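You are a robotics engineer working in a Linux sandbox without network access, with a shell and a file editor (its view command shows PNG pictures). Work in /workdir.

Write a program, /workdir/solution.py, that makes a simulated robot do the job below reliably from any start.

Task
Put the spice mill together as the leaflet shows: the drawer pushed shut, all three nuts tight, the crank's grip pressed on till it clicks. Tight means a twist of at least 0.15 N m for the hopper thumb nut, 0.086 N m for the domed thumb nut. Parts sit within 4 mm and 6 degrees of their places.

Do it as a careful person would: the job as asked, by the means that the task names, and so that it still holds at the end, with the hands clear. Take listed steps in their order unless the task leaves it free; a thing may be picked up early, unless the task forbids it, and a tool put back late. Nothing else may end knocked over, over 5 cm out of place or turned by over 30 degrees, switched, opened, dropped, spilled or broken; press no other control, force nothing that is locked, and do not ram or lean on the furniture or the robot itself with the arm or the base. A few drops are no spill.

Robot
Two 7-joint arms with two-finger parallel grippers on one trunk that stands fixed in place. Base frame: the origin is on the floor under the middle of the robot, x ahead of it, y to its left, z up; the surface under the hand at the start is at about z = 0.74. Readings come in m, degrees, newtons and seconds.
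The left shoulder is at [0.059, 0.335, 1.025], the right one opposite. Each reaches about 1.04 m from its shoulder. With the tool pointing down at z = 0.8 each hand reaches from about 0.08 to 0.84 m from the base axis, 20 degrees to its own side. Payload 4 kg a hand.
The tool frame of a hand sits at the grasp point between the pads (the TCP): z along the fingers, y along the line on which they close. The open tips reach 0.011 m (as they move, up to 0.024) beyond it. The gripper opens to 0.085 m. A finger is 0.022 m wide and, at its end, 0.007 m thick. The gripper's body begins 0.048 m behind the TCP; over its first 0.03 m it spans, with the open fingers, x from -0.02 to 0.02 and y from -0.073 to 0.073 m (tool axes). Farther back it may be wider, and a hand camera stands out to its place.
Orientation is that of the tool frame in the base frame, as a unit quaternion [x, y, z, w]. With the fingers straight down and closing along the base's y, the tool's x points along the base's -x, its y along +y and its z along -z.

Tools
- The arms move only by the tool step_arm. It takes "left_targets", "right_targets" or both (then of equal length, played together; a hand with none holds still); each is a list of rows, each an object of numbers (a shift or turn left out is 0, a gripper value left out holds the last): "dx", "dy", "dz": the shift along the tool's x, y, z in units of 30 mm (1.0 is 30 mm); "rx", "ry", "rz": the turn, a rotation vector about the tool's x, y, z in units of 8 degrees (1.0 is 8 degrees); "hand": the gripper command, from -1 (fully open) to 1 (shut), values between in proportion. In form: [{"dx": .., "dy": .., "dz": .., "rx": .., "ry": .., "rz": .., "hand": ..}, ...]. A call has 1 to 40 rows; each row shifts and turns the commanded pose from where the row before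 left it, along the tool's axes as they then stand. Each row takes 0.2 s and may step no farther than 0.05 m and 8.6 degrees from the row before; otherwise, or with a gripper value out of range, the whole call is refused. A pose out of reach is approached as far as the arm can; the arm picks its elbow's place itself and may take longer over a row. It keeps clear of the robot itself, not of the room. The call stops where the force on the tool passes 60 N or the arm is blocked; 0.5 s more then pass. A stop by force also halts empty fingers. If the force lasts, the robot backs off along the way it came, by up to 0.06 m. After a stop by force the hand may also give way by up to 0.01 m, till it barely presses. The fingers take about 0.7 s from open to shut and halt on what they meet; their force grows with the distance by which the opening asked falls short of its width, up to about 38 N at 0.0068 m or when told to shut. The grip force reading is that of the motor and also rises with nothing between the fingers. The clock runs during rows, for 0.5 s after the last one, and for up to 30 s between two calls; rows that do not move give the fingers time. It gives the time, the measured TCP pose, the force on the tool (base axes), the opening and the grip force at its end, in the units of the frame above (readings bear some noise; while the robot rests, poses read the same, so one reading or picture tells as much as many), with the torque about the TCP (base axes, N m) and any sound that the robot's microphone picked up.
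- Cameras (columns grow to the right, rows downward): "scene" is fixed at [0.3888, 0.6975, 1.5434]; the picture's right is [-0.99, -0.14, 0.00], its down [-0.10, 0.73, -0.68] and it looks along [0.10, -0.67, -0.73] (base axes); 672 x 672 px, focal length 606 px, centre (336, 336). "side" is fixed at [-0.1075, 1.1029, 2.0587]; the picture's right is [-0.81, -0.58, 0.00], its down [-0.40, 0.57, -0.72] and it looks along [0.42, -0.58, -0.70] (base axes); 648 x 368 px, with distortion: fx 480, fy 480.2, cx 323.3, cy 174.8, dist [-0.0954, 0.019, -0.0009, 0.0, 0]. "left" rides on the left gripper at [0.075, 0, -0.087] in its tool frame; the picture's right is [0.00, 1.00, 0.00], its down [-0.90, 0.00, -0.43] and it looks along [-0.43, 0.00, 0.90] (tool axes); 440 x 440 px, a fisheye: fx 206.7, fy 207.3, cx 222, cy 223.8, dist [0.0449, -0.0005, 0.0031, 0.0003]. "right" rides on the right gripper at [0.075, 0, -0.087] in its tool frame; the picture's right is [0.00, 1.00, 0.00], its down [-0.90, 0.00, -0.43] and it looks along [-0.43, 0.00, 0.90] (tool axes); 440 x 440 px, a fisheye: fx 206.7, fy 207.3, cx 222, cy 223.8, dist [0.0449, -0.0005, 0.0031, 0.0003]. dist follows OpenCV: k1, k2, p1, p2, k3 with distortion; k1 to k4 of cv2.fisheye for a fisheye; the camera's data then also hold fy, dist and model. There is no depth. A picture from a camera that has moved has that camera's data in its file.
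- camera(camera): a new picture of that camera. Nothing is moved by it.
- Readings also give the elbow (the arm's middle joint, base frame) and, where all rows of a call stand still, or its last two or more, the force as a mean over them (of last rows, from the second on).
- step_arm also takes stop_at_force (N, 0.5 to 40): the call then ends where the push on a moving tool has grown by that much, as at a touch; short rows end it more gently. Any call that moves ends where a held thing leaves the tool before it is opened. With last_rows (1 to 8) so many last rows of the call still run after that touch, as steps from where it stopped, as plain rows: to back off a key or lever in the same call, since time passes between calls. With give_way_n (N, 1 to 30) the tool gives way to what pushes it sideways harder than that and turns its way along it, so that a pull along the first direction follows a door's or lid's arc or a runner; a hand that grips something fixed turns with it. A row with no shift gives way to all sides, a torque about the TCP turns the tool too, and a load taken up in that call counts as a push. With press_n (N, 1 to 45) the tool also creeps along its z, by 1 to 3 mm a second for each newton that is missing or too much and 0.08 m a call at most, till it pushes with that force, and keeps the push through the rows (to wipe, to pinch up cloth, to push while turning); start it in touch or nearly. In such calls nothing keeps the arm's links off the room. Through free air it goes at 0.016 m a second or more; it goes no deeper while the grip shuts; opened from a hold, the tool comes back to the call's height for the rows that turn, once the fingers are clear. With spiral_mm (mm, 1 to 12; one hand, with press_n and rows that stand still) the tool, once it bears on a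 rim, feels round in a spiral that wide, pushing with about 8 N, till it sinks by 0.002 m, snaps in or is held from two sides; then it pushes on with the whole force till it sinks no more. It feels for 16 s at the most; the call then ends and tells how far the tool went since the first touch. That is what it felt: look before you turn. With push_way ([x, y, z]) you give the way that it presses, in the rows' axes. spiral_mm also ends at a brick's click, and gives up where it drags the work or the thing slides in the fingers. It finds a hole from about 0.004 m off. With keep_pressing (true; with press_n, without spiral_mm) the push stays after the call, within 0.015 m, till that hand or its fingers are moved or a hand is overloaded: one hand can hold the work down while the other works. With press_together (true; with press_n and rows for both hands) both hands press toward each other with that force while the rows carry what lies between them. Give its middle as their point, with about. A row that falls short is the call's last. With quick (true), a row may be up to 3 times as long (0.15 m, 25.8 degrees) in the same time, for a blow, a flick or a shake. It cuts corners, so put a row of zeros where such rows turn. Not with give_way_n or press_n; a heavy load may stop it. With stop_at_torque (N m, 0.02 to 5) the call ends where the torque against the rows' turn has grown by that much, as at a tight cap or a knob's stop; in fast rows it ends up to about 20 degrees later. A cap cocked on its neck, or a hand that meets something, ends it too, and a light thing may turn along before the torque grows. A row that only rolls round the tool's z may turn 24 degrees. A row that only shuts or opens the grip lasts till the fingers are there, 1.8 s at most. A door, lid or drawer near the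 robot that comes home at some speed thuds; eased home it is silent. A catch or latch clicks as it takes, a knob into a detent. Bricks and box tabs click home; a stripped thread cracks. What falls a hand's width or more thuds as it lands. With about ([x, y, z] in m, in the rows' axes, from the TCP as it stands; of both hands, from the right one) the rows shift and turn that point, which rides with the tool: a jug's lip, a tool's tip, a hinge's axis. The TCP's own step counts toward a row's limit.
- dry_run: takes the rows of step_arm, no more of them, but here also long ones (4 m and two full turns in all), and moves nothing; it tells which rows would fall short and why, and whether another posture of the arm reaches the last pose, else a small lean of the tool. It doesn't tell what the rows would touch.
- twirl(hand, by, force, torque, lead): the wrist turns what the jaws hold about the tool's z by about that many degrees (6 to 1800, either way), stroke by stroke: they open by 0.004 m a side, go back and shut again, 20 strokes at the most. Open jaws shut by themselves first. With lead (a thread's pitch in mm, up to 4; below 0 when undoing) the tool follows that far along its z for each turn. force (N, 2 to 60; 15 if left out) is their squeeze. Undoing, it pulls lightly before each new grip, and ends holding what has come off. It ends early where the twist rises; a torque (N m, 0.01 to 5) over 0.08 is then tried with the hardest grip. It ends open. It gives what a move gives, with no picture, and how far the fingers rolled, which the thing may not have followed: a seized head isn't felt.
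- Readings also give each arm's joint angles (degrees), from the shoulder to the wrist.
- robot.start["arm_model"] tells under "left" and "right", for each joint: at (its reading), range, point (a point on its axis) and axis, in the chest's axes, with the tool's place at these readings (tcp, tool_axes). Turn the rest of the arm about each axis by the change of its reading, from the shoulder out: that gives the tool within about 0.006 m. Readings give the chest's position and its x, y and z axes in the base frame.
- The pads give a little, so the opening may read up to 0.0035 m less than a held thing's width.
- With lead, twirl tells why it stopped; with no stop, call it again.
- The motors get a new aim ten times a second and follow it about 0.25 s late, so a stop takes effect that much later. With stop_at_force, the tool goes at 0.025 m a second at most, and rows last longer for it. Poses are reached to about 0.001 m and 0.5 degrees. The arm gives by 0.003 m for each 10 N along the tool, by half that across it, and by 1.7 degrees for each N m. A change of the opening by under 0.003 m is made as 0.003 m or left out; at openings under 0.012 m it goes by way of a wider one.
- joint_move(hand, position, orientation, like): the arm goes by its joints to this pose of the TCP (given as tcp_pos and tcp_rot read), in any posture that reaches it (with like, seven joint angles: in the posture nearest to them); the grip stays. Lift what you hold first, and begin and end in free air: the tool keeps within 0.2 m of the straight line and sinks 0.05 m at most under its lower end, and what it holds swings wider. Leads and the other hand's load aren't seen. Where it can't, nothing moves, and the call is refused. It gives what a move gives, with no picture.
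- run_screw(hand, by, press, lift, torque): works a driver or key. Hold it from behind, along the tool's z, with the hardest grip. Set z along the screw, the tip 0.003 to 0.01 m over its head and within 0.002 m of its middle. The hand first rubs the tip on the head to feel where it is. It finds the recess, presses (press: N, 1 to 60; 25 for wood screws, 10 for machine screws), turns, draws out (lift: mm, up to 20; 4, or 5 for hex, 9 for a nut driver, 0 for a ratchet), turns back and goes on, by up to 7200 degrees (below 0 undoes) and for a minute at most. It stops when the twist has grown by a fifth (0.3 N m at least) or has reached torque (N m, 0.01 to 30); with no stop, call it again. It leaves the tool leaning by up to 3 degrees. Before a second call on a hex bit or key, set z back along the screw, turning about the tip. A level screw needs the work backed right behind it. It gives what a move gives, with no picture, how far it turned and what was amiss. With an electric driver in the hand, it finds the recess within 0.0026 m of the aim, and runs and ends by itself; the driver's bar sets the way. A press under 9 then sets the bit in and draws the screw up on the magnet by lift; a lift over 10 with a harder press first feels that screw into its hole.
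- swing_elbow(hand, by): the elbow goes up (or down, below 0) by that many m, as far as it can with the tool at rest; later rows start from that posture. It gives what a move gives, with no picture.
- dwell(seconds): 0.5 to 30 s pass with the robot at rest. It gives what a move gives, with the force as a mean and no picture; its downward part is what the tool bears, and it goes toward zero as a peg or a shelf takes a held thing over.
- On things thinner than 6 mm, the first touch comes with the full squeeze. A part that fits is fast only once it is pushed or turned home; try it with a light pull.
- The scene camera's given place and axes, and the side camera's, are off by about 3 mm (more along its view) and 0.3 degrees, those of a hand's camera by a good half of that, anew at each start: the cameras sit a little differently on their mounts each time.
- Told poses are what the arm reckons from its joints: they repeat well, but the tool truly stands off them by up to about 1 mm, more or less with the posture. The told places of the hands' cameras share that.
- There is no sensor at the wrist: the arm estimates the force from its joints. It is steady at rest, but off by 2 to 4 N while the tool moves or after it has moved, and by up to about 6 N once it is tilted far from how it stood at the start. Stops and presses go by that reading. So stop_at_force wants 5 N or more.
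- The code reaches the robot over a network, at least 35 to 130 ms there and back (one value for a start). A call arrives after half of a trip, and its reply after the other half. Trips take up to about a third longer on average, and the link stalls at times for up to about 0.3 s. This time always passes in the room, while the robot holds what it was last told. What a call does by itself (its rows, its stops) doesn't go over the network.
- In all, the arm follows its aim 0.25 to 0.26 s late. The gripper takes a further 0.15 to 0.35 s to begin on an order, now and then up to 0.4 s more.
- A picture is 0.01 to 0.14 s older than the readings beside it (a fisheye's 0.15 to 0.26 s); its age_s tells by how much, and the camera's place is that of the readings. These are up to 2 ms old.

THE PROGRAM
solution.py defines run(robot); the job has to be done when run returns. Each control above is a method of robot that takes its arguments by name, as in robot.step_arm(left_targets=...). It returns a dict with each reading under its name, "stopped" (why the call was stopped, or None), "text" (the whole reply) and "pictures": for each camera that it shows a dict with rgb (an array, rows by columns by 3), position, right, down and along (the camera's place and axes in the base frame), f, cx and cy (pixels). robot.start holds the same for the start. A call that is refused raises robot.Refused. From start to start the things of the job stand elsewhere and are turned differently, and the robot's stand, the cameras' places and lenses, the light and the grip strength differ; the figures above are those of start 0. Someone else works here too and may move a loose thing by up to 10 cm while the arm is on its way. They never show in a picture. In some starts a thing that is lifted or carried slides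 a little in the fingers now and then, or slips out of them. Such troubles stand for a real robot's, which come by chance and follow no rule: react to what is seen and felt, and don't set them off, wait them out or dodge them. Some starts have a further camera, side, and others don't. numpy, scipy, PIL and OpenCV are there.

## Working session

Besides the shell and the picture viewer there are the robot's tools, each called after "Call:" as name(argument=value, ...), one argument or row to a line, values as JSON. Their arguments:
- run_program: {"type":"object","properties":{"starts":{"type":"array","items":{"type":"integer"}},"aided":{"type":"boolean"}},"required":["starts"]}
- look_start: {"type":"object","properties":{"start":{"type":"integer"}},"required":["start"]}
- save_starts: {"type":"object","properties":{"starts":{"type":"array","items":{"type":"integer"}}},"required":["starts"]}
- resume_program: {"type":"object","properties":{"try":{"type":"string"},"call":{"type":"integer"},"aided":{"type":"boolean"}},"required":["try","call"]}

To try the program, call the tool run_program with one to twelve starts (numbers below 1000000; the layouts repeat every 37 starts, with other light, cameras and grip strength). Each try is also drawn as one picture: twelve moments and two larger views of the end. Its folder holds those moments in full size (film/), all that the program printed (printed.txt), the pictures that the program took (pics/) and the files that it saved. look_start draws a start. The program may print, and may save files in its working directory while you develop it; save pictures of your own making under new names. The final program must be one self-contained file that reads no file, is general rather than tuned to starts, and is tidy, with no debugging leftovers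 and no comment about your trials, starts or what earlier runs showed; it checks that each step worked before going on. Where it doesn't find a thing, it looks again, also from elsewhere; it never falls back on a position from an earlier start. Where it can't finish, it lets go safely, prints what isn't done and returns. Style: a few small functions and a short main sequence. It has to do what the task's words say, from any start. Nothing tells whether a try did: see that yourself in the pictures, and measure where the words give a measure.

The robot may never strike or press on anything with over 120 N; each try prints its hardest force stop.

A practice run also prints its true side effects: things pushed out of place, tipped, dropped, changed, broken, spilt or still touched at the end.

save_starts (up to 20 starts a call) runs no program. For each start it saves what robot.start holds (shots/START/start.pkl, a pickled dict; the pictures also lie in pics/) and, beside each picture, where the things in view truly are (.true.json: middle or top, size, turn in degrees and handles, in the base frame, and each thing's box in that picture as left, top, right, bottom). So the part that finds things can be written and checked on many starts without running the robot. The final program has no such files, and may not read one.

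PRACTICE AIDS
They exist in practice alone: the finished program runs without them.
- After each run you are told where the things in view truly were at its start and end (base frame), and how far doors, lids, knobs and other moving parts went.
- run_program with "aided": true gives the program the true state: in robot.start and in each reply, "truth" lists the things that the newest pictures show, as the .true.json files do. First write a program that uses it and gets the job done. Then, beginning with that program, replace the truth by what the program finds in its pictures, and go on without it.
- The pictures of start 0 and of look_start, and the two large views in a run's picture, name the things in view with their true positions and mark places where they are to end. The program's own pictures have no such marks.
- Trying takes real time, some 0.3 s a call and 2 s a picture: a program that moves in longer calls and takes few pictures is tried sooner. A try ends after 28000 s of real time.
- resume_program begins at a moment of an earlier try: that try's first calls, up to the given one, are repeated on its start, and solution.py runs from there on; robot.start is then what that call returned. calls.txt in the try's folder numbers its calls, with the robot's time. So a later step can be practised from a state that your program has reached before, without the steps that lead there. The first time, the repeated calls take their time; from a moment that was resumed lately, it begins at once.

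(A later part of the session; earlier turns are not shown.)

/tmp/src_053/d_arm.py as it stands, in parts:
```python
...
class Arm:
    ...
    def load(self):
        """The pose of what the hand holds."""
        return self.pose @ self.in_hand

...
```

Call:
run_program(
  starts=[270,271,272,273,274,276,277,278,279,281,282,284],
)

```text
start 270: the program ran to its end; ended at 1947 s after 845 calls; force stops 0; side effects: none; picture: runs/053_start270/film.png
truly, at the start (base frame, m): mill case middle [0.686, 0.129, 0.794], turned 81.0 degrees; mill drawer middle [0.517, 0.048, 0.774], turned 2.0 degrees; grinding ring middle [0.761, 0.013, 0.76], turned 3.0 degrees; mill spindle middle [0.634, 0.253, 0.795], turned -167.0 degrees; hopper middle [0.716, -0.131, 0.779], turned -89.0 degrees; mill crank middle [0.545, -0.112, 0.77], turned -89.0 degrees; hopper thumb nut middle [0.466, -0.137, 0.76], turned 61.0 degrees; hopper thumb nut middle [0.528, -0.299, 0.748], turned -77.0 degrees; domed thumb nut middle [0.677, 0.004, 0.762], turned -17.0 degrees; crank grip middle [0.489, -0.211, 0.765], turned -133.0 degrees; grey work board middle [0.621, 0.057, 0.75], turned -89.0 degrees
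truly, at the end (base frame, m): mill case middle [0.53, 0.071, 0.794], turned 107.0 degrees; mill drawer middle [0.543, 0.075, 0.782], turned 107.0 degrees; grinding ring middle [0.53, 0.071, 0.826], turned -21.0 degrees; mill spindle middle [0.531, 0.072, 0.861], turned 155.0 degrees; hopper middle [0.53, 0.071, 0.845], turned 152.0 degrees; mill crank middle [0.548, 0.11, 0.89], turned 65.0 degrees; hopper thumb nut middle [0.599, 0.034, 0.831], turned 59.0 degrees; hopper thumb nut middle [0.461, 0.107, 0.831], turned -67.0 degrees; domed thumb nut middle [0.531, 0.072, 0.902], turned -88.0 degrees; crank grip middle [0.566, 0.149, 0.904], turned -49.0 degrees
Trouble: the ring slipped out of the fingers
Trouble: the spindle slipped out of the fingers
Trouble: the grip slipped out of the fingers
The spice mill is put together.

start 271: the program ran to its end; ended at 1921 s after 856 calls; force stops 0; side effects: none; picture: runs/053_start271/film.png
truly, at the start (base frame, m): mill case middle [0.532, 0.166, 0.794], turned -72.0 degrees; mill drawer middle [0.46, 0.374, 0.774], turned -162.0 degrees; grinding ring middle [0.714, 0.061, 0.756], turned -79.0 degrees; mill spindle middle [0.638, 0.316, 0.795], turned -144.0 degrees; hopper middle [0.691, -0.079, 0.779], turned 103.0 degrees; mill crank middle [0.463, -0.031, 0.77], turned -88.0 degrees; hopper thumb nut middle [0.446, -0.26, 0.748], turned -36.0 degrees; hopper thumb nut middle [0.391, 0.22, 0.76], turned 175.0 degrees; domed thumb nut middle [0.733, 0.121, 0.752], turned -47.0 degrees; crank grip middle [0.555, -0.228, 0.752], turned 175.0 degrees; grey work board middle [0.536, 0.139, 0.75], turned -87.0 degrees
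truly, at the end (base frame, m): mill case middle [0.505, 0.145, 0.794], turned -178.0 degrees; mill drawer middle [0.505, 0.159, 0.782], turned -178.0 degrees; grinding ring middle [0.505, 0.145, 0.826], turned -28.0 degrees; mill spindle middle [0.505, 0.145, 0.861], turned 153.0 degrees; hopper middle [0.505, 0.145, 0.845], turned 47.0 degrees; mill crank middle [0.525, 0.182, 0.89], turned 61.0 degrees; hopper thumb nut middle [0.452, 0.088, 0.831], turned -25.0 degrees; hopper thumb nut middle [0.558, 0.202, 0.831], turned 130.0 degrees; domed thumb nut middle [0.505, 0.145, 0.902], turned 59.0 degrees; crank grip middle [0.546, 0.22, 0.904], turned 72.0 degrees; impeller middle [0.529, -0.695, 0.758], turned -90.0 degrees
Trouble: the ring slipped out of the fingers
Trouble: the spindle slipped out of the fingers
The spice mill is put together.

start 272: the program ran to its end; ended at 1636 s after 633 calls; force stops 0; side effects: none; picture: runs/053_start272/film.png
truly, at the start (base frame, m): mill case middle [0.569, 0.102, 0.794], turned 62.0 degrees; mill drawer middle [0.495, 0.346, 0.774], turned -134.0 degrees; grinding ring middle [0.73, 0.046, 0.754], turned 129.0 degrees; mill spindle middle [0.725, 0.182, 0.783], turned -42.0 degrees; hopper middle [0.674, -0.155, 0.779], turned 113.0 degrees; mill crank middle [0.468, -0.076, 0.77], turned -89.0 degrees; hopper thumb nut middle [0.724, 0.12, 0.748], turned -146.0 degrees; hopper thumb nut middle [0.388, 0.099, 0.76], turned -179.0 degrees; domed thumb nut middle [0.439, -0.265, 0.75], turned -85.0 degrees; crank grip middle [0.434, 0.063, 0.765], turned 23.0 degrees; grey work board middle [0.545, 0.092, 0.75], turned -89.0 degrees
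truly, at the end (base frame, m): mill case middle [0.614, 0.0, 0.794], turned -151.0 degrees; mill drawer middle [0.607, 0.012, 0.782], turned -151.0 degrees; grinding ring middle [0.613, -0.001, 0.826], turned 67.0 degrees; mill spindle middle [0.613, 0.0, 0.861], turned -105.0 degrees; hopper middle [0.613, -0.001, 0.845], turned 73.0 degrees; mill crank middle [0.624, 0.04, 0.89], turned 75.0 degrees; hopper thumb nut middle [0.635, 0.075, 0.831], turned 165.0 degrees; hopper thumb nut middle [0.592, -0.075, 0.831], turned 172.0 degrees; domed thumb nut middle [0.613, 0.0, 0.902], turned -131.0 degrees; crank grip middle [0.635, 0.082, 0.904], turned 57.0 degrees; impeller middle [0.529, -0.695, 0.758], turned -90.0 degrees
The spice mill is put together.

start 273: the program ran to its end; ended at 1638 s after 691 calls; force stops 0; side effects: none; picture: runs/053_start273/film.png
truly, at the start (base frame, m): mill case middle [0.459, 0.121, 0.794], turned 169.0 degrees; mill drawer middle [0.509, 0.389, 0.774], turned 122.0 degrees; grinding ring middle [0.724, 0.14, 0.76], turned -146.0 degrees; mill spindle middle [0.767, 0.394, 0.749], turned -78.0 degrees; hopper middle [0.6, -0.155, 0.779], turned -174.0 degrees; mill crank middle [0.493, -0.034, 0.77], turned -86.0 degrees; hopper thumb nut middle [0.592, -0.051, 0.76], turned -83.0 degrees; hopper thumb nut middle [0.66, 0.216, 0.76], turned -73.0 degrees; domed thumb nut middle [0.375, -0.042, 0.752], turned -142.0 degrees; crank grip middle [0.758, -0.033, 0.752], turned 17.0 degrees; grey work board middle [0.561, 0.138, 0.75], turned -86.0 degrees; leaflet middle [0.89, 0.202, 0.873], turned -95.0 degrees
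truly, at the end (base frame, m): mill case middle [0.457, 0.116, 0.794], turned 169.0 degrees; mill drawer middle [0.459, 0.129, 0.782], turned 169.0 degrees; grinding ring middle [0.456, 0.116, 0.826], turned -158.0 degrees; mill spindle middle [0.457, 0.115, 0.861], turned 36.0 degrees; hopper middle [0.456, 0.115, 0.845], turned -146.0 degrees; mill crank middle [0.483, 0.081, 0.89], turned -52.0 degrees; hopper thumb nut middle [0.522, 0.159, 0.831], turned -95.0 degrees; hopper thumb nut middle [0.393, 0.072, 0.831], turned -120.0 degrees; domed thumb nut middle [0.457, 0.114, 0.903], turned 166.0 degrees; crank grip middle [0.51, 0.047, 0.903], turned -135.0 degrees; impeller middle [0.529, -0.595, 0.758], turned -90.0 degrees; impeller thumb nut middle [0.629, -0.54, 0.754], turned -90.0 degrees
Trouble: the drawer is not where it was
The spice mill is put together.

start 274: the program ran to its end; ended at 1672 s after 671 calls; force stops 0; side effects: none; picture: runs/053_start274/film.png
truly, at the start (base frame, m): mill case middle [0.604, 0.106, 0.794], turned -94.0 degrees; mill drawer middle [0.712, 0.421, 0.771], turned 110.0 degrees; grinding ring middle [0.715, 0.253, 0.76], turned 154.0 degrees; mill spindle middle [0.442, 0.185, 0.795], turned 3.0 degrees; hopper middle [0.667, -0.189, 0.779], turned -32.0 degrees; mill crank middle [0.478, -0.053, 0.77], turned -94.0 degrees; hopper thumb nut middle [0.46, -0.258, 0.748], turned 92.0 degrees; hopper thumb nut middle [0.414, 0.128, 0.76], turned -8.0 degrees; domed thumb nut middle [0.389, 0.081, 0.75], turned -95.0 degrees; crank grip middle [0.707, -0.062, 0.765], turned 90.0 degrees; grey work board middle [0.569, 0.108, 0.75], turned -94.0 degrees
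truly, at the end (base frame, m): mill case middle [0.581, 0.083, 0.794], turned -152.0 degrees; mill drawer middle [0.576, 0.096, 0.782], turned -152.0 degrees; grinding ring middle [0.582, 0.083, 0.826], turned 136.0 degrees; mill spindle middle [0.582, 0.084, 0.861], turned -18.0 degrees; hopper middle [0.582, 0.084, 0.845], turned 72.0 degrees; mill crank middle [0.594, 0.125, 0.89], turned 73.0 degrees; hopper thumb nut middle [0.558, 0.009, 0.831], turned 82.0 degrees; hopper thumb nut middle [0.605, 0.158, 0.831], turned -15.0 degrees; domed thumb nut middle [0.582, 0.084, 0.902], turned -110.0 degrees; crank grip middle [0.606, 0.166, 0.904], turned -58.0 degrees; impeller middle [0.529, -0.695, 0.758], turned -90.0 degrees
The spice mill is put together.

start 276: the program ran to its end; ended at 1884 s after 844 calls; force stops 0; side effects: none; picture: runs/053_start276/film.png
truly, at the start (base frame, m): mill case middle [0.711, 0.129, 0.794], turned 89.0 degrees; mill drawer middle [0.609, 0.353, 0.774], turned 143.0 degrees; grinding ring middle [0.736, 0.372, 0.76], turned 45.0 degrees; mill spindle middle [0.586, 0.057, 0.795], turned 78.0 degrees; hopper middle [0.75, -0.161, 0.779], turned 105.0 degrees; mill crank middle [0.548, -0.085, 0.77], turned -90.0 degrees; hopper thumb nut middle [0.494, -0.31, 0.748], turned 145.0 degrees; hopper thumb nut middle [0.54, 0.094, 0.76], turned -71.0 degrees; domed thumb nut middle [0.614, -0.142, 0.762], turned -149.0 degrees; crank grip middle [0.48, -0.075, 0.765], turned 115.0 degrees; grey work board middle [0.628, 0.082, 0.75], turned -90.0 degrees
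truly, at the end (base frame, m): mill case middle [0.536, 0.094, 0.794], turned 104.0 degrees; mill drawer middle [0.549, 0.098, 0.782], turned 104.0 degrees; grinding ring middle [0.536, 0.094, 0.826], turned 0.0 degrees; mill spindle middle [0.536, 0.095, 0.861], turned 61.0 degrees; hopper middle [0.536, 0.094, 0.845], turned -31.0 degrees; mill crank middle [0.556, 0.131, 0.89], turned 61.0 degrees; hopper thumb nut middle [0.469, 0.134, 0.831], turned 154.0 degrees; hopper thumb nut middle [0.603, 0.054, 0.831], turned 133.0 degrees; domed thumb nut middle [0.536, 0.095, 0.902], turned 169.0 degrees; crank grip middle [0.577, 0.169, 0.904], turned 4.0 degrees
Trouble: the second nut is not where it was
Trouble: the grip slipped out of the fingers
Trouble: the grip slipped out of the fingers
The spice mill is put together.

start 277: the program ran to its end; ended at 1702 s after 660 calls; force stops 0; side effects: none; picture: runs/053_start277/film.png
truly, at the start (base frame, m): mill case middle [0.353, -0.039, 0.794], turned 167.0 degrees; mill drawer middle [0.396, 0.195, 0.774], turned 85.0 degrees; grinding ring middle [0.512, 0.175, 0.76], turned 98.0 degrees; mill spindle middle [0.539, -0.047, 0.795], turned 33.0 degrees; hopper middle [0.516, -0.242, 0.779], turned -96.0 degrees; mill crank middle [0.35, -0.201, 0.77], turned -96.0 degrees; hopper thumb nut middle [0.412, -0.36, 0.751], turned 174.0 degrees; hopper thumb nut middle [0.495, 0.001, 0.76], turned -50.0 degrees; domed thumb nut middle [0.382, -0.264, 0.762], turned 156.0 degrees; crank grip middle [0.464, -0.073, 0.765], turned 0.0 degrees; grey work board middle [0.447, -0.044, 0.75], turned -96.0 degrees; leaflet middle [0.766, -0.023, 0.873], turned -87.0 degrees
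truly, at the end (base frame, m): mill case middle [0.352, -0.042, 0.794], turned 167.0 degrees; mill drawer middle [0.355, -0.028, 0.782], turned 167.0 degrees; grinding ring middle [0.351, -0.041, 0.826], turned 100.0 degrees; mill spindle middle [0.352, -0.042, 0.861], turned 33.0 degrees; hopper middle [0.351, -0.042, 0.845], turned -148.0 degrees; mill crank middle [0.377, -0.076, 0.889], turned -54.0 degrees; hopper thumb nut middle [0.418, -0.001, 0.831], turned -60.0 degrees; hopper thumb nut middle [0.285, -0.083, 0.831], turned -56.0 degrees; domed thumb nut middle [0.352, -0.043, 0.903], turned 92.0 degrees; crank grip middle [0.402, -0.111, 0.903], turned -32.0 degrees; impeller thumb nut middle [0.529, -0.69, 0.754], turned -90.0 degrees; impeller middle [0.429, -0.745, 0.758], turned -90.0 degrees
The spice mill is put together.

start 278: the program ran to its end; ended at 1596 s after 638 calls; force stops 0; side effects: none; picture: runs/053_start278/film.png
truly, at the start (base frame, m): mill case middle [0.713, 0.081, 0.794], turned -92.0 degrees; mill drawer middle [0.528, 0.205, 0.774], turned 9.0 degrees; grinding ring middle [0.67, 0.207, 0.76], turned -31.0 degrees; mill spindle middle [0.764, 0.378, 0.795], turned 116.0 degrees; hopper middle [0.76, -0.111, 0.779], turned -92.0 degrees; mill crank middle [0.591, -0.081, 0.77], turned -92.0 degrees; hopper thumb nut middle [0.661, -0.101, 0.76], turned -97.0 degrees; hopper thumb nut middle [0.6, 0.061, 0.76], turned 127.0 degrees; domed thumb nut middle [0.512, -0.093, 0.762], turned 25.0 degrees; crank grip middle [0.598, 0.008, 0.764], turned -177.0 degrees; grey work board middle [0.678, 0.083, 0.75], turned -92.0 degrees
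truly, at the end (base frame, m): mill case middle [0.588, 0.04, 0.794], turned -92.0 degrees; mill drawer middle [0.573, 0.041, 0.782], turned -92.0 degrees; grinding ring middle [0.588, 0.04, 0.826], turned -48.0 degrees; mill spindle middle [0.588, 0.039, 0.861], turned 35.0 degrees; hopper middle [0.588, 0.04, 0.845], turned 133.0 degrees; mill crank middle [0.611, 0.003, 0.89], turned -58.0 degrees; hopper thumb nut middle [0.64, -0.017, 0.831], turned -140.0 degrees; hopper thumb nut middle [0.535, 0.098, 0.831], turned 119.0 degrees; domed thumb nut middle [0.589, 0.039, 0.902], turned -22.0 degrees; crank grip middle [0.634, -0.033, 0.904], turned -97.0 degrees
The spice mill is put together.

start 279: the program ran to its end; ended at 2644 s after 1510 calls; force stops 0; side effects: none; picture: runs/053_start279/film.png
truly, at the start (base frame, m): mill case middle [0.472, 0.12, 0.794], turned -168.0 degrees; mill drawer middle [0.465, 0.292, 0.774], turned -95.0 degrees; grinding ring middle [0.736, 0.276, 0.755], turned -98.0 degrees; mill spindle middle [0.638, 0.392, 0.795], turned 66.0 degrees; hopper middle [0.702, 0.104, 0.779], turned -85.0 degrees; mill crank middle [0.45, -0.051, 0.77], turned -94.0 degrees; hopper thumb nut middle [0.493, -0.186, 0.76], turned -134.0 degrees; hopper thumb nut middle [0.576, -0.214, 0.751], turned -2.0 degrees; domed thumb nut middle [0.398, -0.008, 0.762], turned 121.0 degrees; crank grip middle [0.61, 0.108, 0.765], turned -27.0 degrees; grey work board middle [0.543, 0.109, 0.75], turned -94.0 degrees
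truly, at the end (base frame, m): mill case middle [0.473, 0.116, 0.794], turned -168.0 degrees; mill drawer middle [0.469, 0.13, 0.782], turned -168.0 degrees; grinding ring middle [0.515, 0.573, 0.748], turned -97.0 degrees; mill spindle middle [0.638, 0.392, 0.795], turned 66.0 degrees; hopper middle [0.702, 0.104, 0.779], turned -85.0 degrees; mill crank middle [0.45, -0.051, 0.77], turned -94.0 degrees; hopper thumb nut middle [0.493, -0.186, 0.76], turned -134.0 degrees; hopper thumb nut middle [0.576, -0.214, 0.751], turned -2.0 degrees; domed thumb nut middle [0.398, -0.008, 0.762], turned 121.0 degrees; crank grip middle [0.609, 0.106, 0.764], turned -63.0 degrees; impeller middle [0.529, -0.695, 0.758], turned -90.0 degrees
Trouble: the ring slipped out of the fingers
Trouble: the ring was not found
Trouble: the ring was not found
Trouble: the ring was not found
Trouble: the ring was not found
Trouble: the ring was not found
Trouble: the ring was not found
Trouble: the ring was not found
Trouble: the ring was not found
Trouble: the ring was not found
Not done: set the grinding ring in; set the spindle in; set the hopper on; tighten the first hopper nut; tighten the second hopper nut; set the crank on; tighten the domed nut; press the grip on; see that the drawer is still shut

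start 281: the program ran to its end; ended at 1852 s after 780 calls; force stops 0; side effects: none; picture: runs/053_start281/film.png
truly, at the start (base frame, m): mill case middle [0.527, -0.028, 0.794], turned 167.0 degrees; mill drawer middle [0.355, 0.077, 0.774], turned -79.0 degrees; grinding ring middle [0.65, 0.227, 0.758], turned 51.0 degrees; mill spindle middle [0.715, -0.052, 0.768], turned 104.0 degrees; hopper middle [0.595, -0.227, 0.779], turned 103.0 degrees; mill crank middle [0.415, -0.18, 0.77], turned -88.0 degrees; hopper thumb nut middle [0.523, 0.152, 0.76], turned -161.0 degrees; hopper thumb nut middle [0.444, 0.143, 0.76], turned -2.0 degrees; domed thumb nut middle [0.34, -0.148, 0.762], turned -165.0 degrees; crank grip middle [0.472, -0.223, 0.765], turned -6.0 degrees; grey work board middle [0.489, -0.01, 0.75], turned -88.0 degrees; leaflet middle [0.819, 0.109, 0.873], turned -85.0 degrees
truly, at the end (base frame, m): mill case middle [0.528, -0.036, 0.794], turned 161.0 degrees; mill drawer middle [0.532, -0.022, 0.782], turned 161.0 degrees; grinding ring middle [0.528, -0.035, 0.826], turned -29.0 degrees; mill spindle middle [0.529, -0.036, 0.861], turned -60.0 degrees; hopper middle [0.528, -0.035, 0.845], turned 26.0 degrees; mill crank middle [0.549, -0.072, 0.89], turned -61.0 degrees; hopper thumb nut middle [0.458, -0.07, 0.831], turned 174.0 degrees; hopper thumb nut middle [0.598, -0.001, 0.831], turned -40.0 degrees; domed thumb nut middle [0.529, -0.036, 0.902], turned 173.0 degrees; crank grip middle [0.57, -0.11, 0.904], turned -161.0 degrees
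Trouble: the spindle slipped out of the fingers
Trouble: the fingers did not close on the spindle
The spice mill is put together.

start 282: the program ran to its end; ended at 1940 s after 854 calls; force stops 0; side effects: none; picture: runs/053_start282/film.png
truly, at the start (base frame, m): mill case middle [0.706, 0.18, 0.794], turned -89.0 degrees; mill drawer middle [0.53, 0.361, 0.774], turned -34.0 degrees; grinding ring middle [0.791, 0.309, 0.758], turned -135.0 degrees; mill spindle middle [0.845, 0.163, 0.783], turned -113.0 degrees; hopper middle [0.707, -0.011, 0.779], turned -173.0 degrees; mill crank middle [0.538, -0.046, 0.77], turned -91.0 degrees; hopper thumb nut middle [0.546, 0.045, 0.76], turned 50.0 degrees; hopper thumb nut middle [0.601, 0.096, 0.76], turned 7.0 degrees; domed thumb nut middle [0.484, 0.088, 0.762], turned -105.0 degrees; crank grip middle [0.575, -0.221, 0.753], turned 163.0 degrees; grey work board middle [0.62, 0.12, 0.75], turned -90.0 degrees
truly, at the end (base frame, m): mill case middle [0.528, 0.134, 0.794], turned -90.0 degrees; mill drawer middle [0.514, 0.135, 0.782], turned -90.0 degrees; grinding ring middle [0.528, 0.133, 0.826], turned -120.0 degrees; mill spindle middle [0.528, 0.134, 0.861], turned -116.0 degrees; hopper middle [0.528, 0.133, 0.845], turned -45.0 degrees; mill crank middle [0.547, 0.172, 0.89], turned 64.0 degrees; hopper thumb nut middle [0.583, 0.079, 0.831], turned 11.0 degrees; hopper thumb nut middle [0.473, 0.189, 0.831], turned 49.0 degrees; domed thumb nut middle [0.528, 0.134, 0.902], turned -148.0 degrees; crank grip middle [0.566, 0.211, 0.904], turned -128.0 degrees
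Trouble: the grip is not on its seat
Trouble: the grip is not where it was
The spice mill is put together.

start 284: the program ran to its end; ended at 1815 s after 699 calls; force stops 0; side effects: none; picture: runs/053_start284/film.png
truly, at the start (base frame, m): mill case middle [0.556, 0.036, 0.794], turned 76.0 degrees; mill drawer middle [0.479, 0.181, 0.774], turned -91.0 degrees; grinding ring middle [0.509, 0.281, 0.76], turned -37.0 degrees; mill spindle middle [0.736, 0.066, 0.783], turned -16.0 degrees; hopper middle [0.613, -0.273, 0.779], turned 91.0 degrees; mill crank middle [0.457, -0.146, 0.77], turned -91.0 degrees; hopper thumb nut middle [0.58, -0.097, 0.76], turned 101.0 degrees; hopper thumb nut middle [0.411, -0.134, 0.76], turned 50.0 degrees; domed thumb nut middle [0.377, -0.078, 0.762], turned -98.0 degrees; crank grip middle [0.431, 0.03, 0.765], turned 179.0 degrees; grey work board middle [0.54, 0.019, 0.75], turned -91.0 degrees
truly, at the end (base frame, m): mill case middle [0.587, 0.031, 0.794], turned -151.0 degrees; mill drawer middle [0.58, 0.043, 0.782], turned -151.0 degrees; grinding ring middle [0.587, 0.031, 0.826], turned -55.0 degrees; mill spindle middle [0.587, 0.032, 0.861], turned -14.0 degrees; hopper middle [0.586, 0.031, 0.845], turned 74.0 degrees; mill crank middle [0.598, 0.072, 0.89], turned 74.0 degrees; hopper thumb nut middle [0.565, -0.044, 0.831], turned 96.0 degrees; hopper thumb nut middle [0.608, 0.106, 0.831], turned 18.0 degrees; domed thumb nut middle [0.587, 0.032, 0.902], turned -128.0 degrees; crank grip middle [0.609, 0.114, 0.904], turned -141.0 degrees; impeller middle [0.529, -0.695, 0.758], turned -90.0 degrees
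Trouble: the hopper did not go down on its seat
The spice mill is put together.
```

View /workdir/runs/053_start279/film.png

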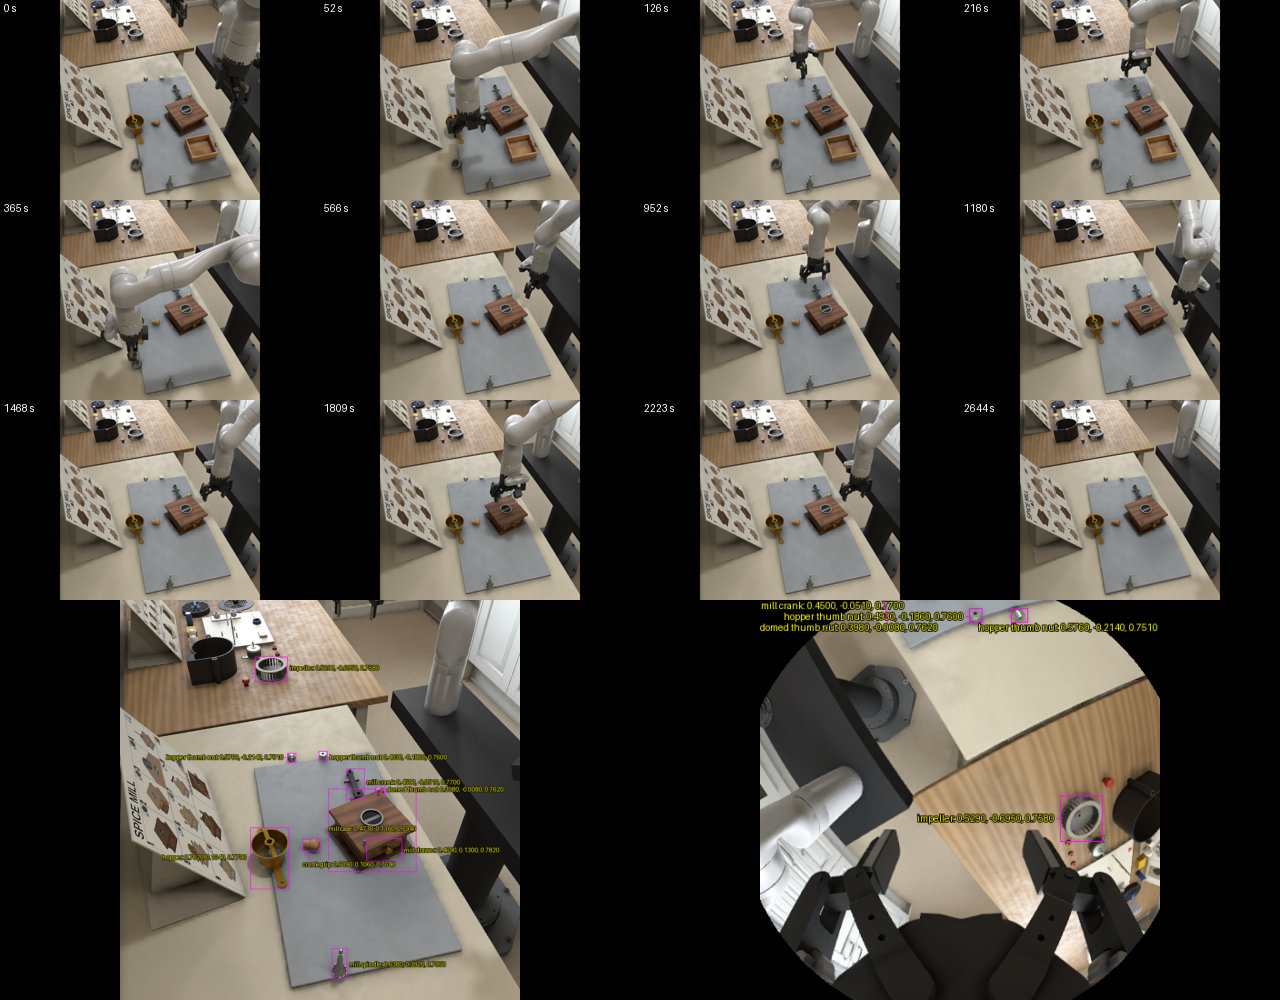

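View /workdir/runs/053_start282/film.png

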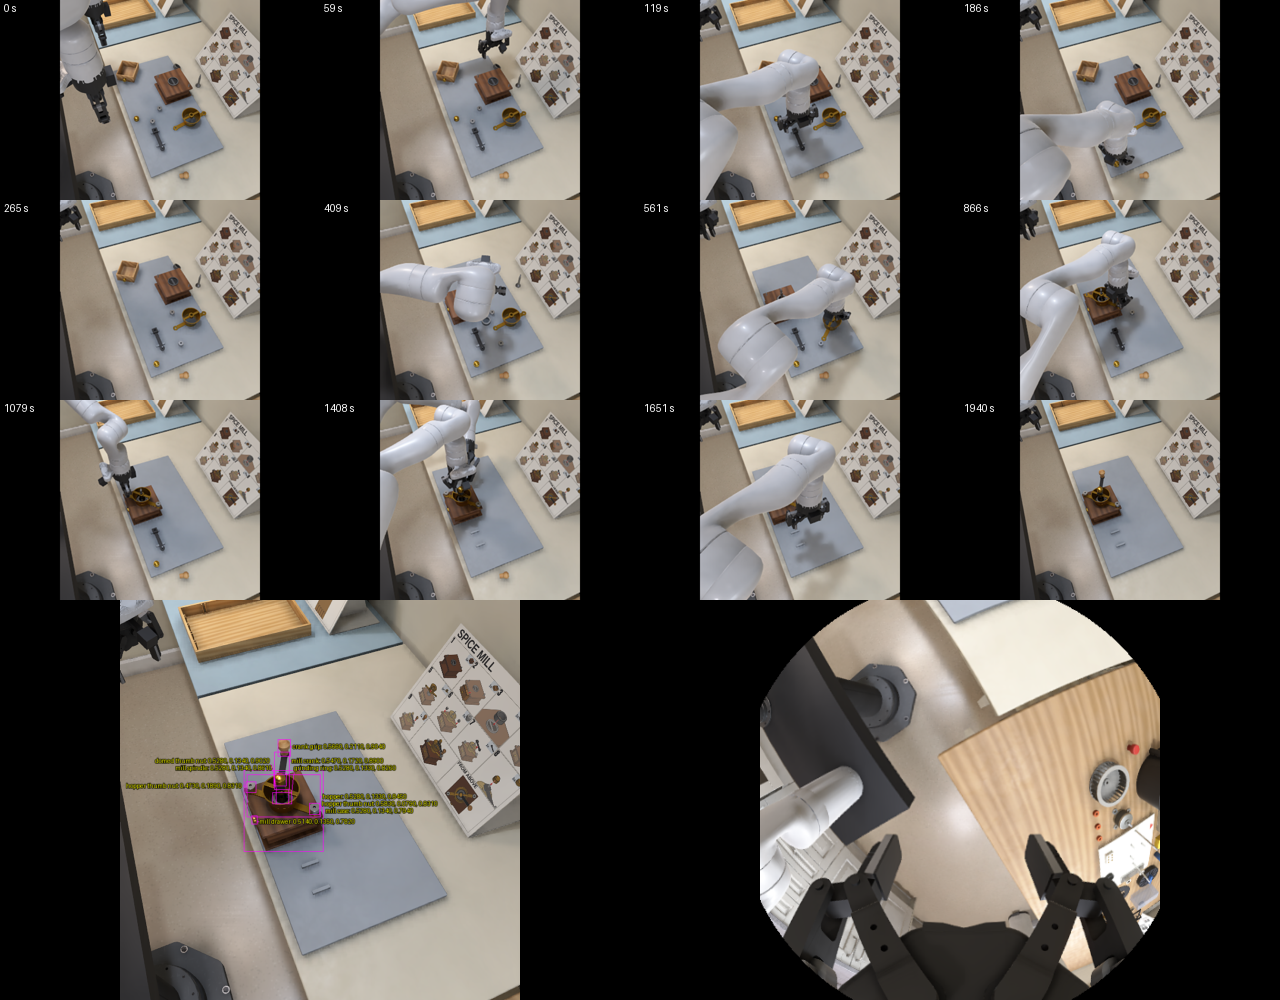

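```bash
cd /workdir; ls runs/053_start279 runs/053_start279/film | head -30; ls runs/053_start279/pics | wc -l; ls runs/053_start279/pics | sed -n 1,60p | tr '\n' ' '; cat runs/053_start279/printed.txt | head -3
```

```text
runs/053_start279:
calls.txt
film
film.png
pics
printed.txt
solution.py

runs/053_start279/film:
00_0s.png
01_52s.png
02_126s.png
03_216s.png
04_365s.png
05_566s.png
06_952s.png
07_1180s.png
08_1468s.png
09_1809s.png
10_2223s.png
11_2644s.png
546
000_left.json 000_left.png 000_right.json 000_right.png 000_scene.json 000_scene.png 000_side.json 000_side.png 002_left.json 002_left.png 004_right.json 004_right.png 013_left.json 013_left.png 024_right.json 024_right.png 036_left.json 036_left.png 040_left.json 040_left.png 045_left.json 045_left.png 049_left.json 049_left.png 061_right.json 061_right.png 065_right.json 065_right.png 070_right.json 070_right.png 075_right.json 075_right.png 082_right.json 082_right.png 088_right.json 088_right.png 095_right.json 095_right.png 1001_right.json 1001_right.png 1006_right.json 1006_right.png 1010_right.json 1010_right.png 1016_right.json 1016_right.png 1021_right.json 1021_right.png 1026_right.json 1026_right.png 1032_right.json 1032_right.png 1037_right.json 1037_right.png 103_right.json 103_right.png 1042_right.json 1042_right.png 1054_left.json 1054_left.png Trouble: the ring slipped out of the fingers
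Trouble: the ring was not found
Trouble: the ring was not found
```

```bash
cd /workdir; export OMP_NUM_THREADS=1; cat > /tmp/v.py <<'E'
import json,glob,cv2,numpy as np,os
r='/workdir/runs/053_start279/pics/'
F=sorted(glob.glob(r+'*_left.json'),key=lambda f:int(os.path.basename(f).split('_')[0]))
I=[]
for f in F:
    n=int(os.path.basename(f).split('_')[0]); d=json.load(open(f))
    if 150<n<420:
        R=np.array([d['right'],d['down'],d['along']]); l=R@(np.array([.515,.573,.748])-d['position']); a=np.arctan2(np.hypot(*l[:2]),l[2]); u=np.array([d['cx'],d['cy']])+d['f']*l[:2]/np.hypot(*l[:2])*a*(1+.045*a*a)
        print(n,np.round(d['position'],3),u.round())
        if np.all((u>5)&(u<435)) and len(I)<6 and n>190:
            im=cv2.imread(f[:-4]+'png'); cv2.circle(im,tuple(u.astype(int)),22,(0,0,255),1); cv2.putText(im,str(n),(5,20),0,.6,(0,255,255)); I.append(im)
I+=[0*I[0]]*(6-len(I))
cv2.imwrite('/tmp/a.png',np.vstack([np.hstack(I[:3]),np.hstack(I[3:])]))
E
python3 /tmp/v.py
```

```text
153 [ 0.379 -0.09   0.891] [509. 251.]
158 [ 0.449 -0.16   0.891] [202. 423.]
164 [0.434 0.306 0.906] [ 320. -191.]
169 [ 0.513 -0.063  0.908] [215. 337.]
176 [0.43  0.347 0.936] [289. -68.]
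178 [0.43  0.348 0.908] [297. -85.]
183 [0.43  0.348 0.886] [ 303. -102.]
185 [0.43  0.347 0.901] [299. -91.]
189 [0.486 0.311 0.898] [-17.  93.]
191 [0.487 0.304 0.897] [-20.  92.]
195 [0.492 0.284 0.897] [-27. 100.]
197 [0.496 0.263 0.898] [-34. 103.]
199 [0.503 0.231 0.897] [-44. 111.]
208 [0.341 0.264 0.932] [326. 338.]
221 [0.341 0.265 0.932] [326. 337.]
228 [0.81  0.264 0.912] [ 94. 364.]
230 [0.811 0.268 0.883] [ 83. 375.]
234 [0.812 0.269 0.862] [ 79. 385.]
236 [0.811 0.269 0.876] [ 81. 378.]
246 [0.505 0.356 0.992] [216. 283.]
250 [0.713 0.355 0.992] [338. 277.]
254 [0.7   0.202 0.992] [309. 331.]
258 [0.491 0.218 0.992] [210. 332.]
326 [0.785 0.247 0.883] [ 34. 332.]
332 [0.715 0.177 0.882] [434. 316.]
337 [0.75  0.117 0.882] [342. 342.]
343 [0.329 0.102 0.879] [ 161. -186.]
349 [0.258 0.031 0.879] [470. 303.]
354 [ 0.328 -0.039  0.879] [ 31. 361.]
359 [0.329 0.102 0.879] [ 162. -185.]
364 [0.259 0.031 0.879] [470. 304.]
370 [ 0.329 -0.039  0.879] [ 32. 361.]
375 [0.474 0.187 0.972] [ 252. -113.]
380 [0.403 0.118 0.972] [454. 226.]
385 [0.474 0.047 0.972] [205. 376.]
393 [0.453 0.355 0.992] [183. 282.]
397 [0.662 0.343 0.992] [310. 285.]
401 [0.648 0.158 0.992] [282. 345.]
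405 [0.439 0.174 0.992] [186. 343.]
```

View /tmp/a.png

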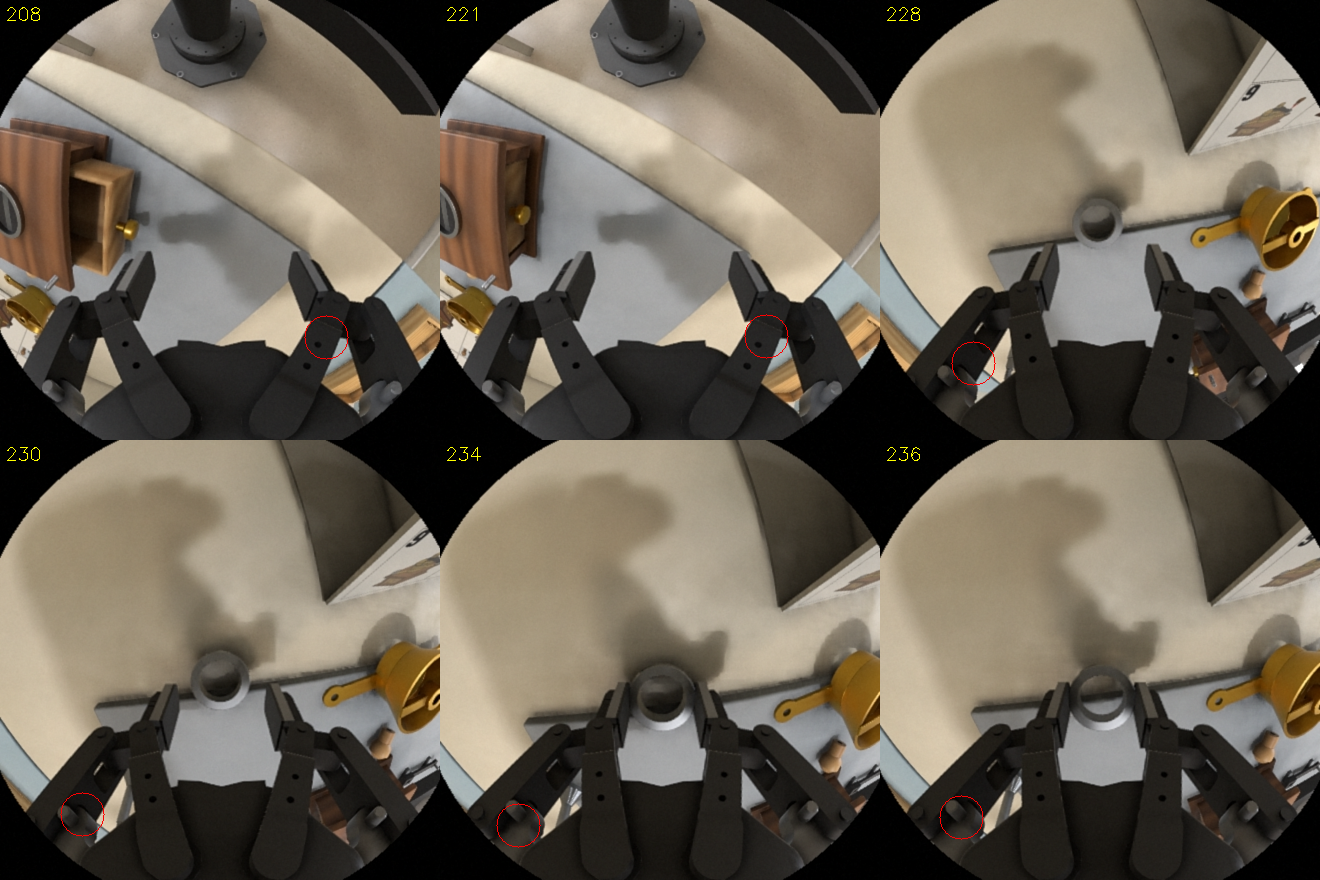

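```bash
cd /workdir; export OMP_NUM_THREADS=1; sed -i 's/and n>190/and n in (246,250,254,258,393,397)/' /tmp/v.py; python3 /tmp/v.py >/dev/null; sed -n 234,246p runs/053_start279/calls.txt
```

```text
234 410.4 s camera
235 410.5 s dry_run
236 413.1 s step_arm
237 413.9 s joint_move
238 414.4 s camera
239 414.5 s dry_run
240 416.9 s step_arm
241 417.7 s joint_move
242 418.1 s camera
243 418.3 s dry_run
244 420.9 s step_arm
245 421.7 s joint_move
246 422.2 s camera
```

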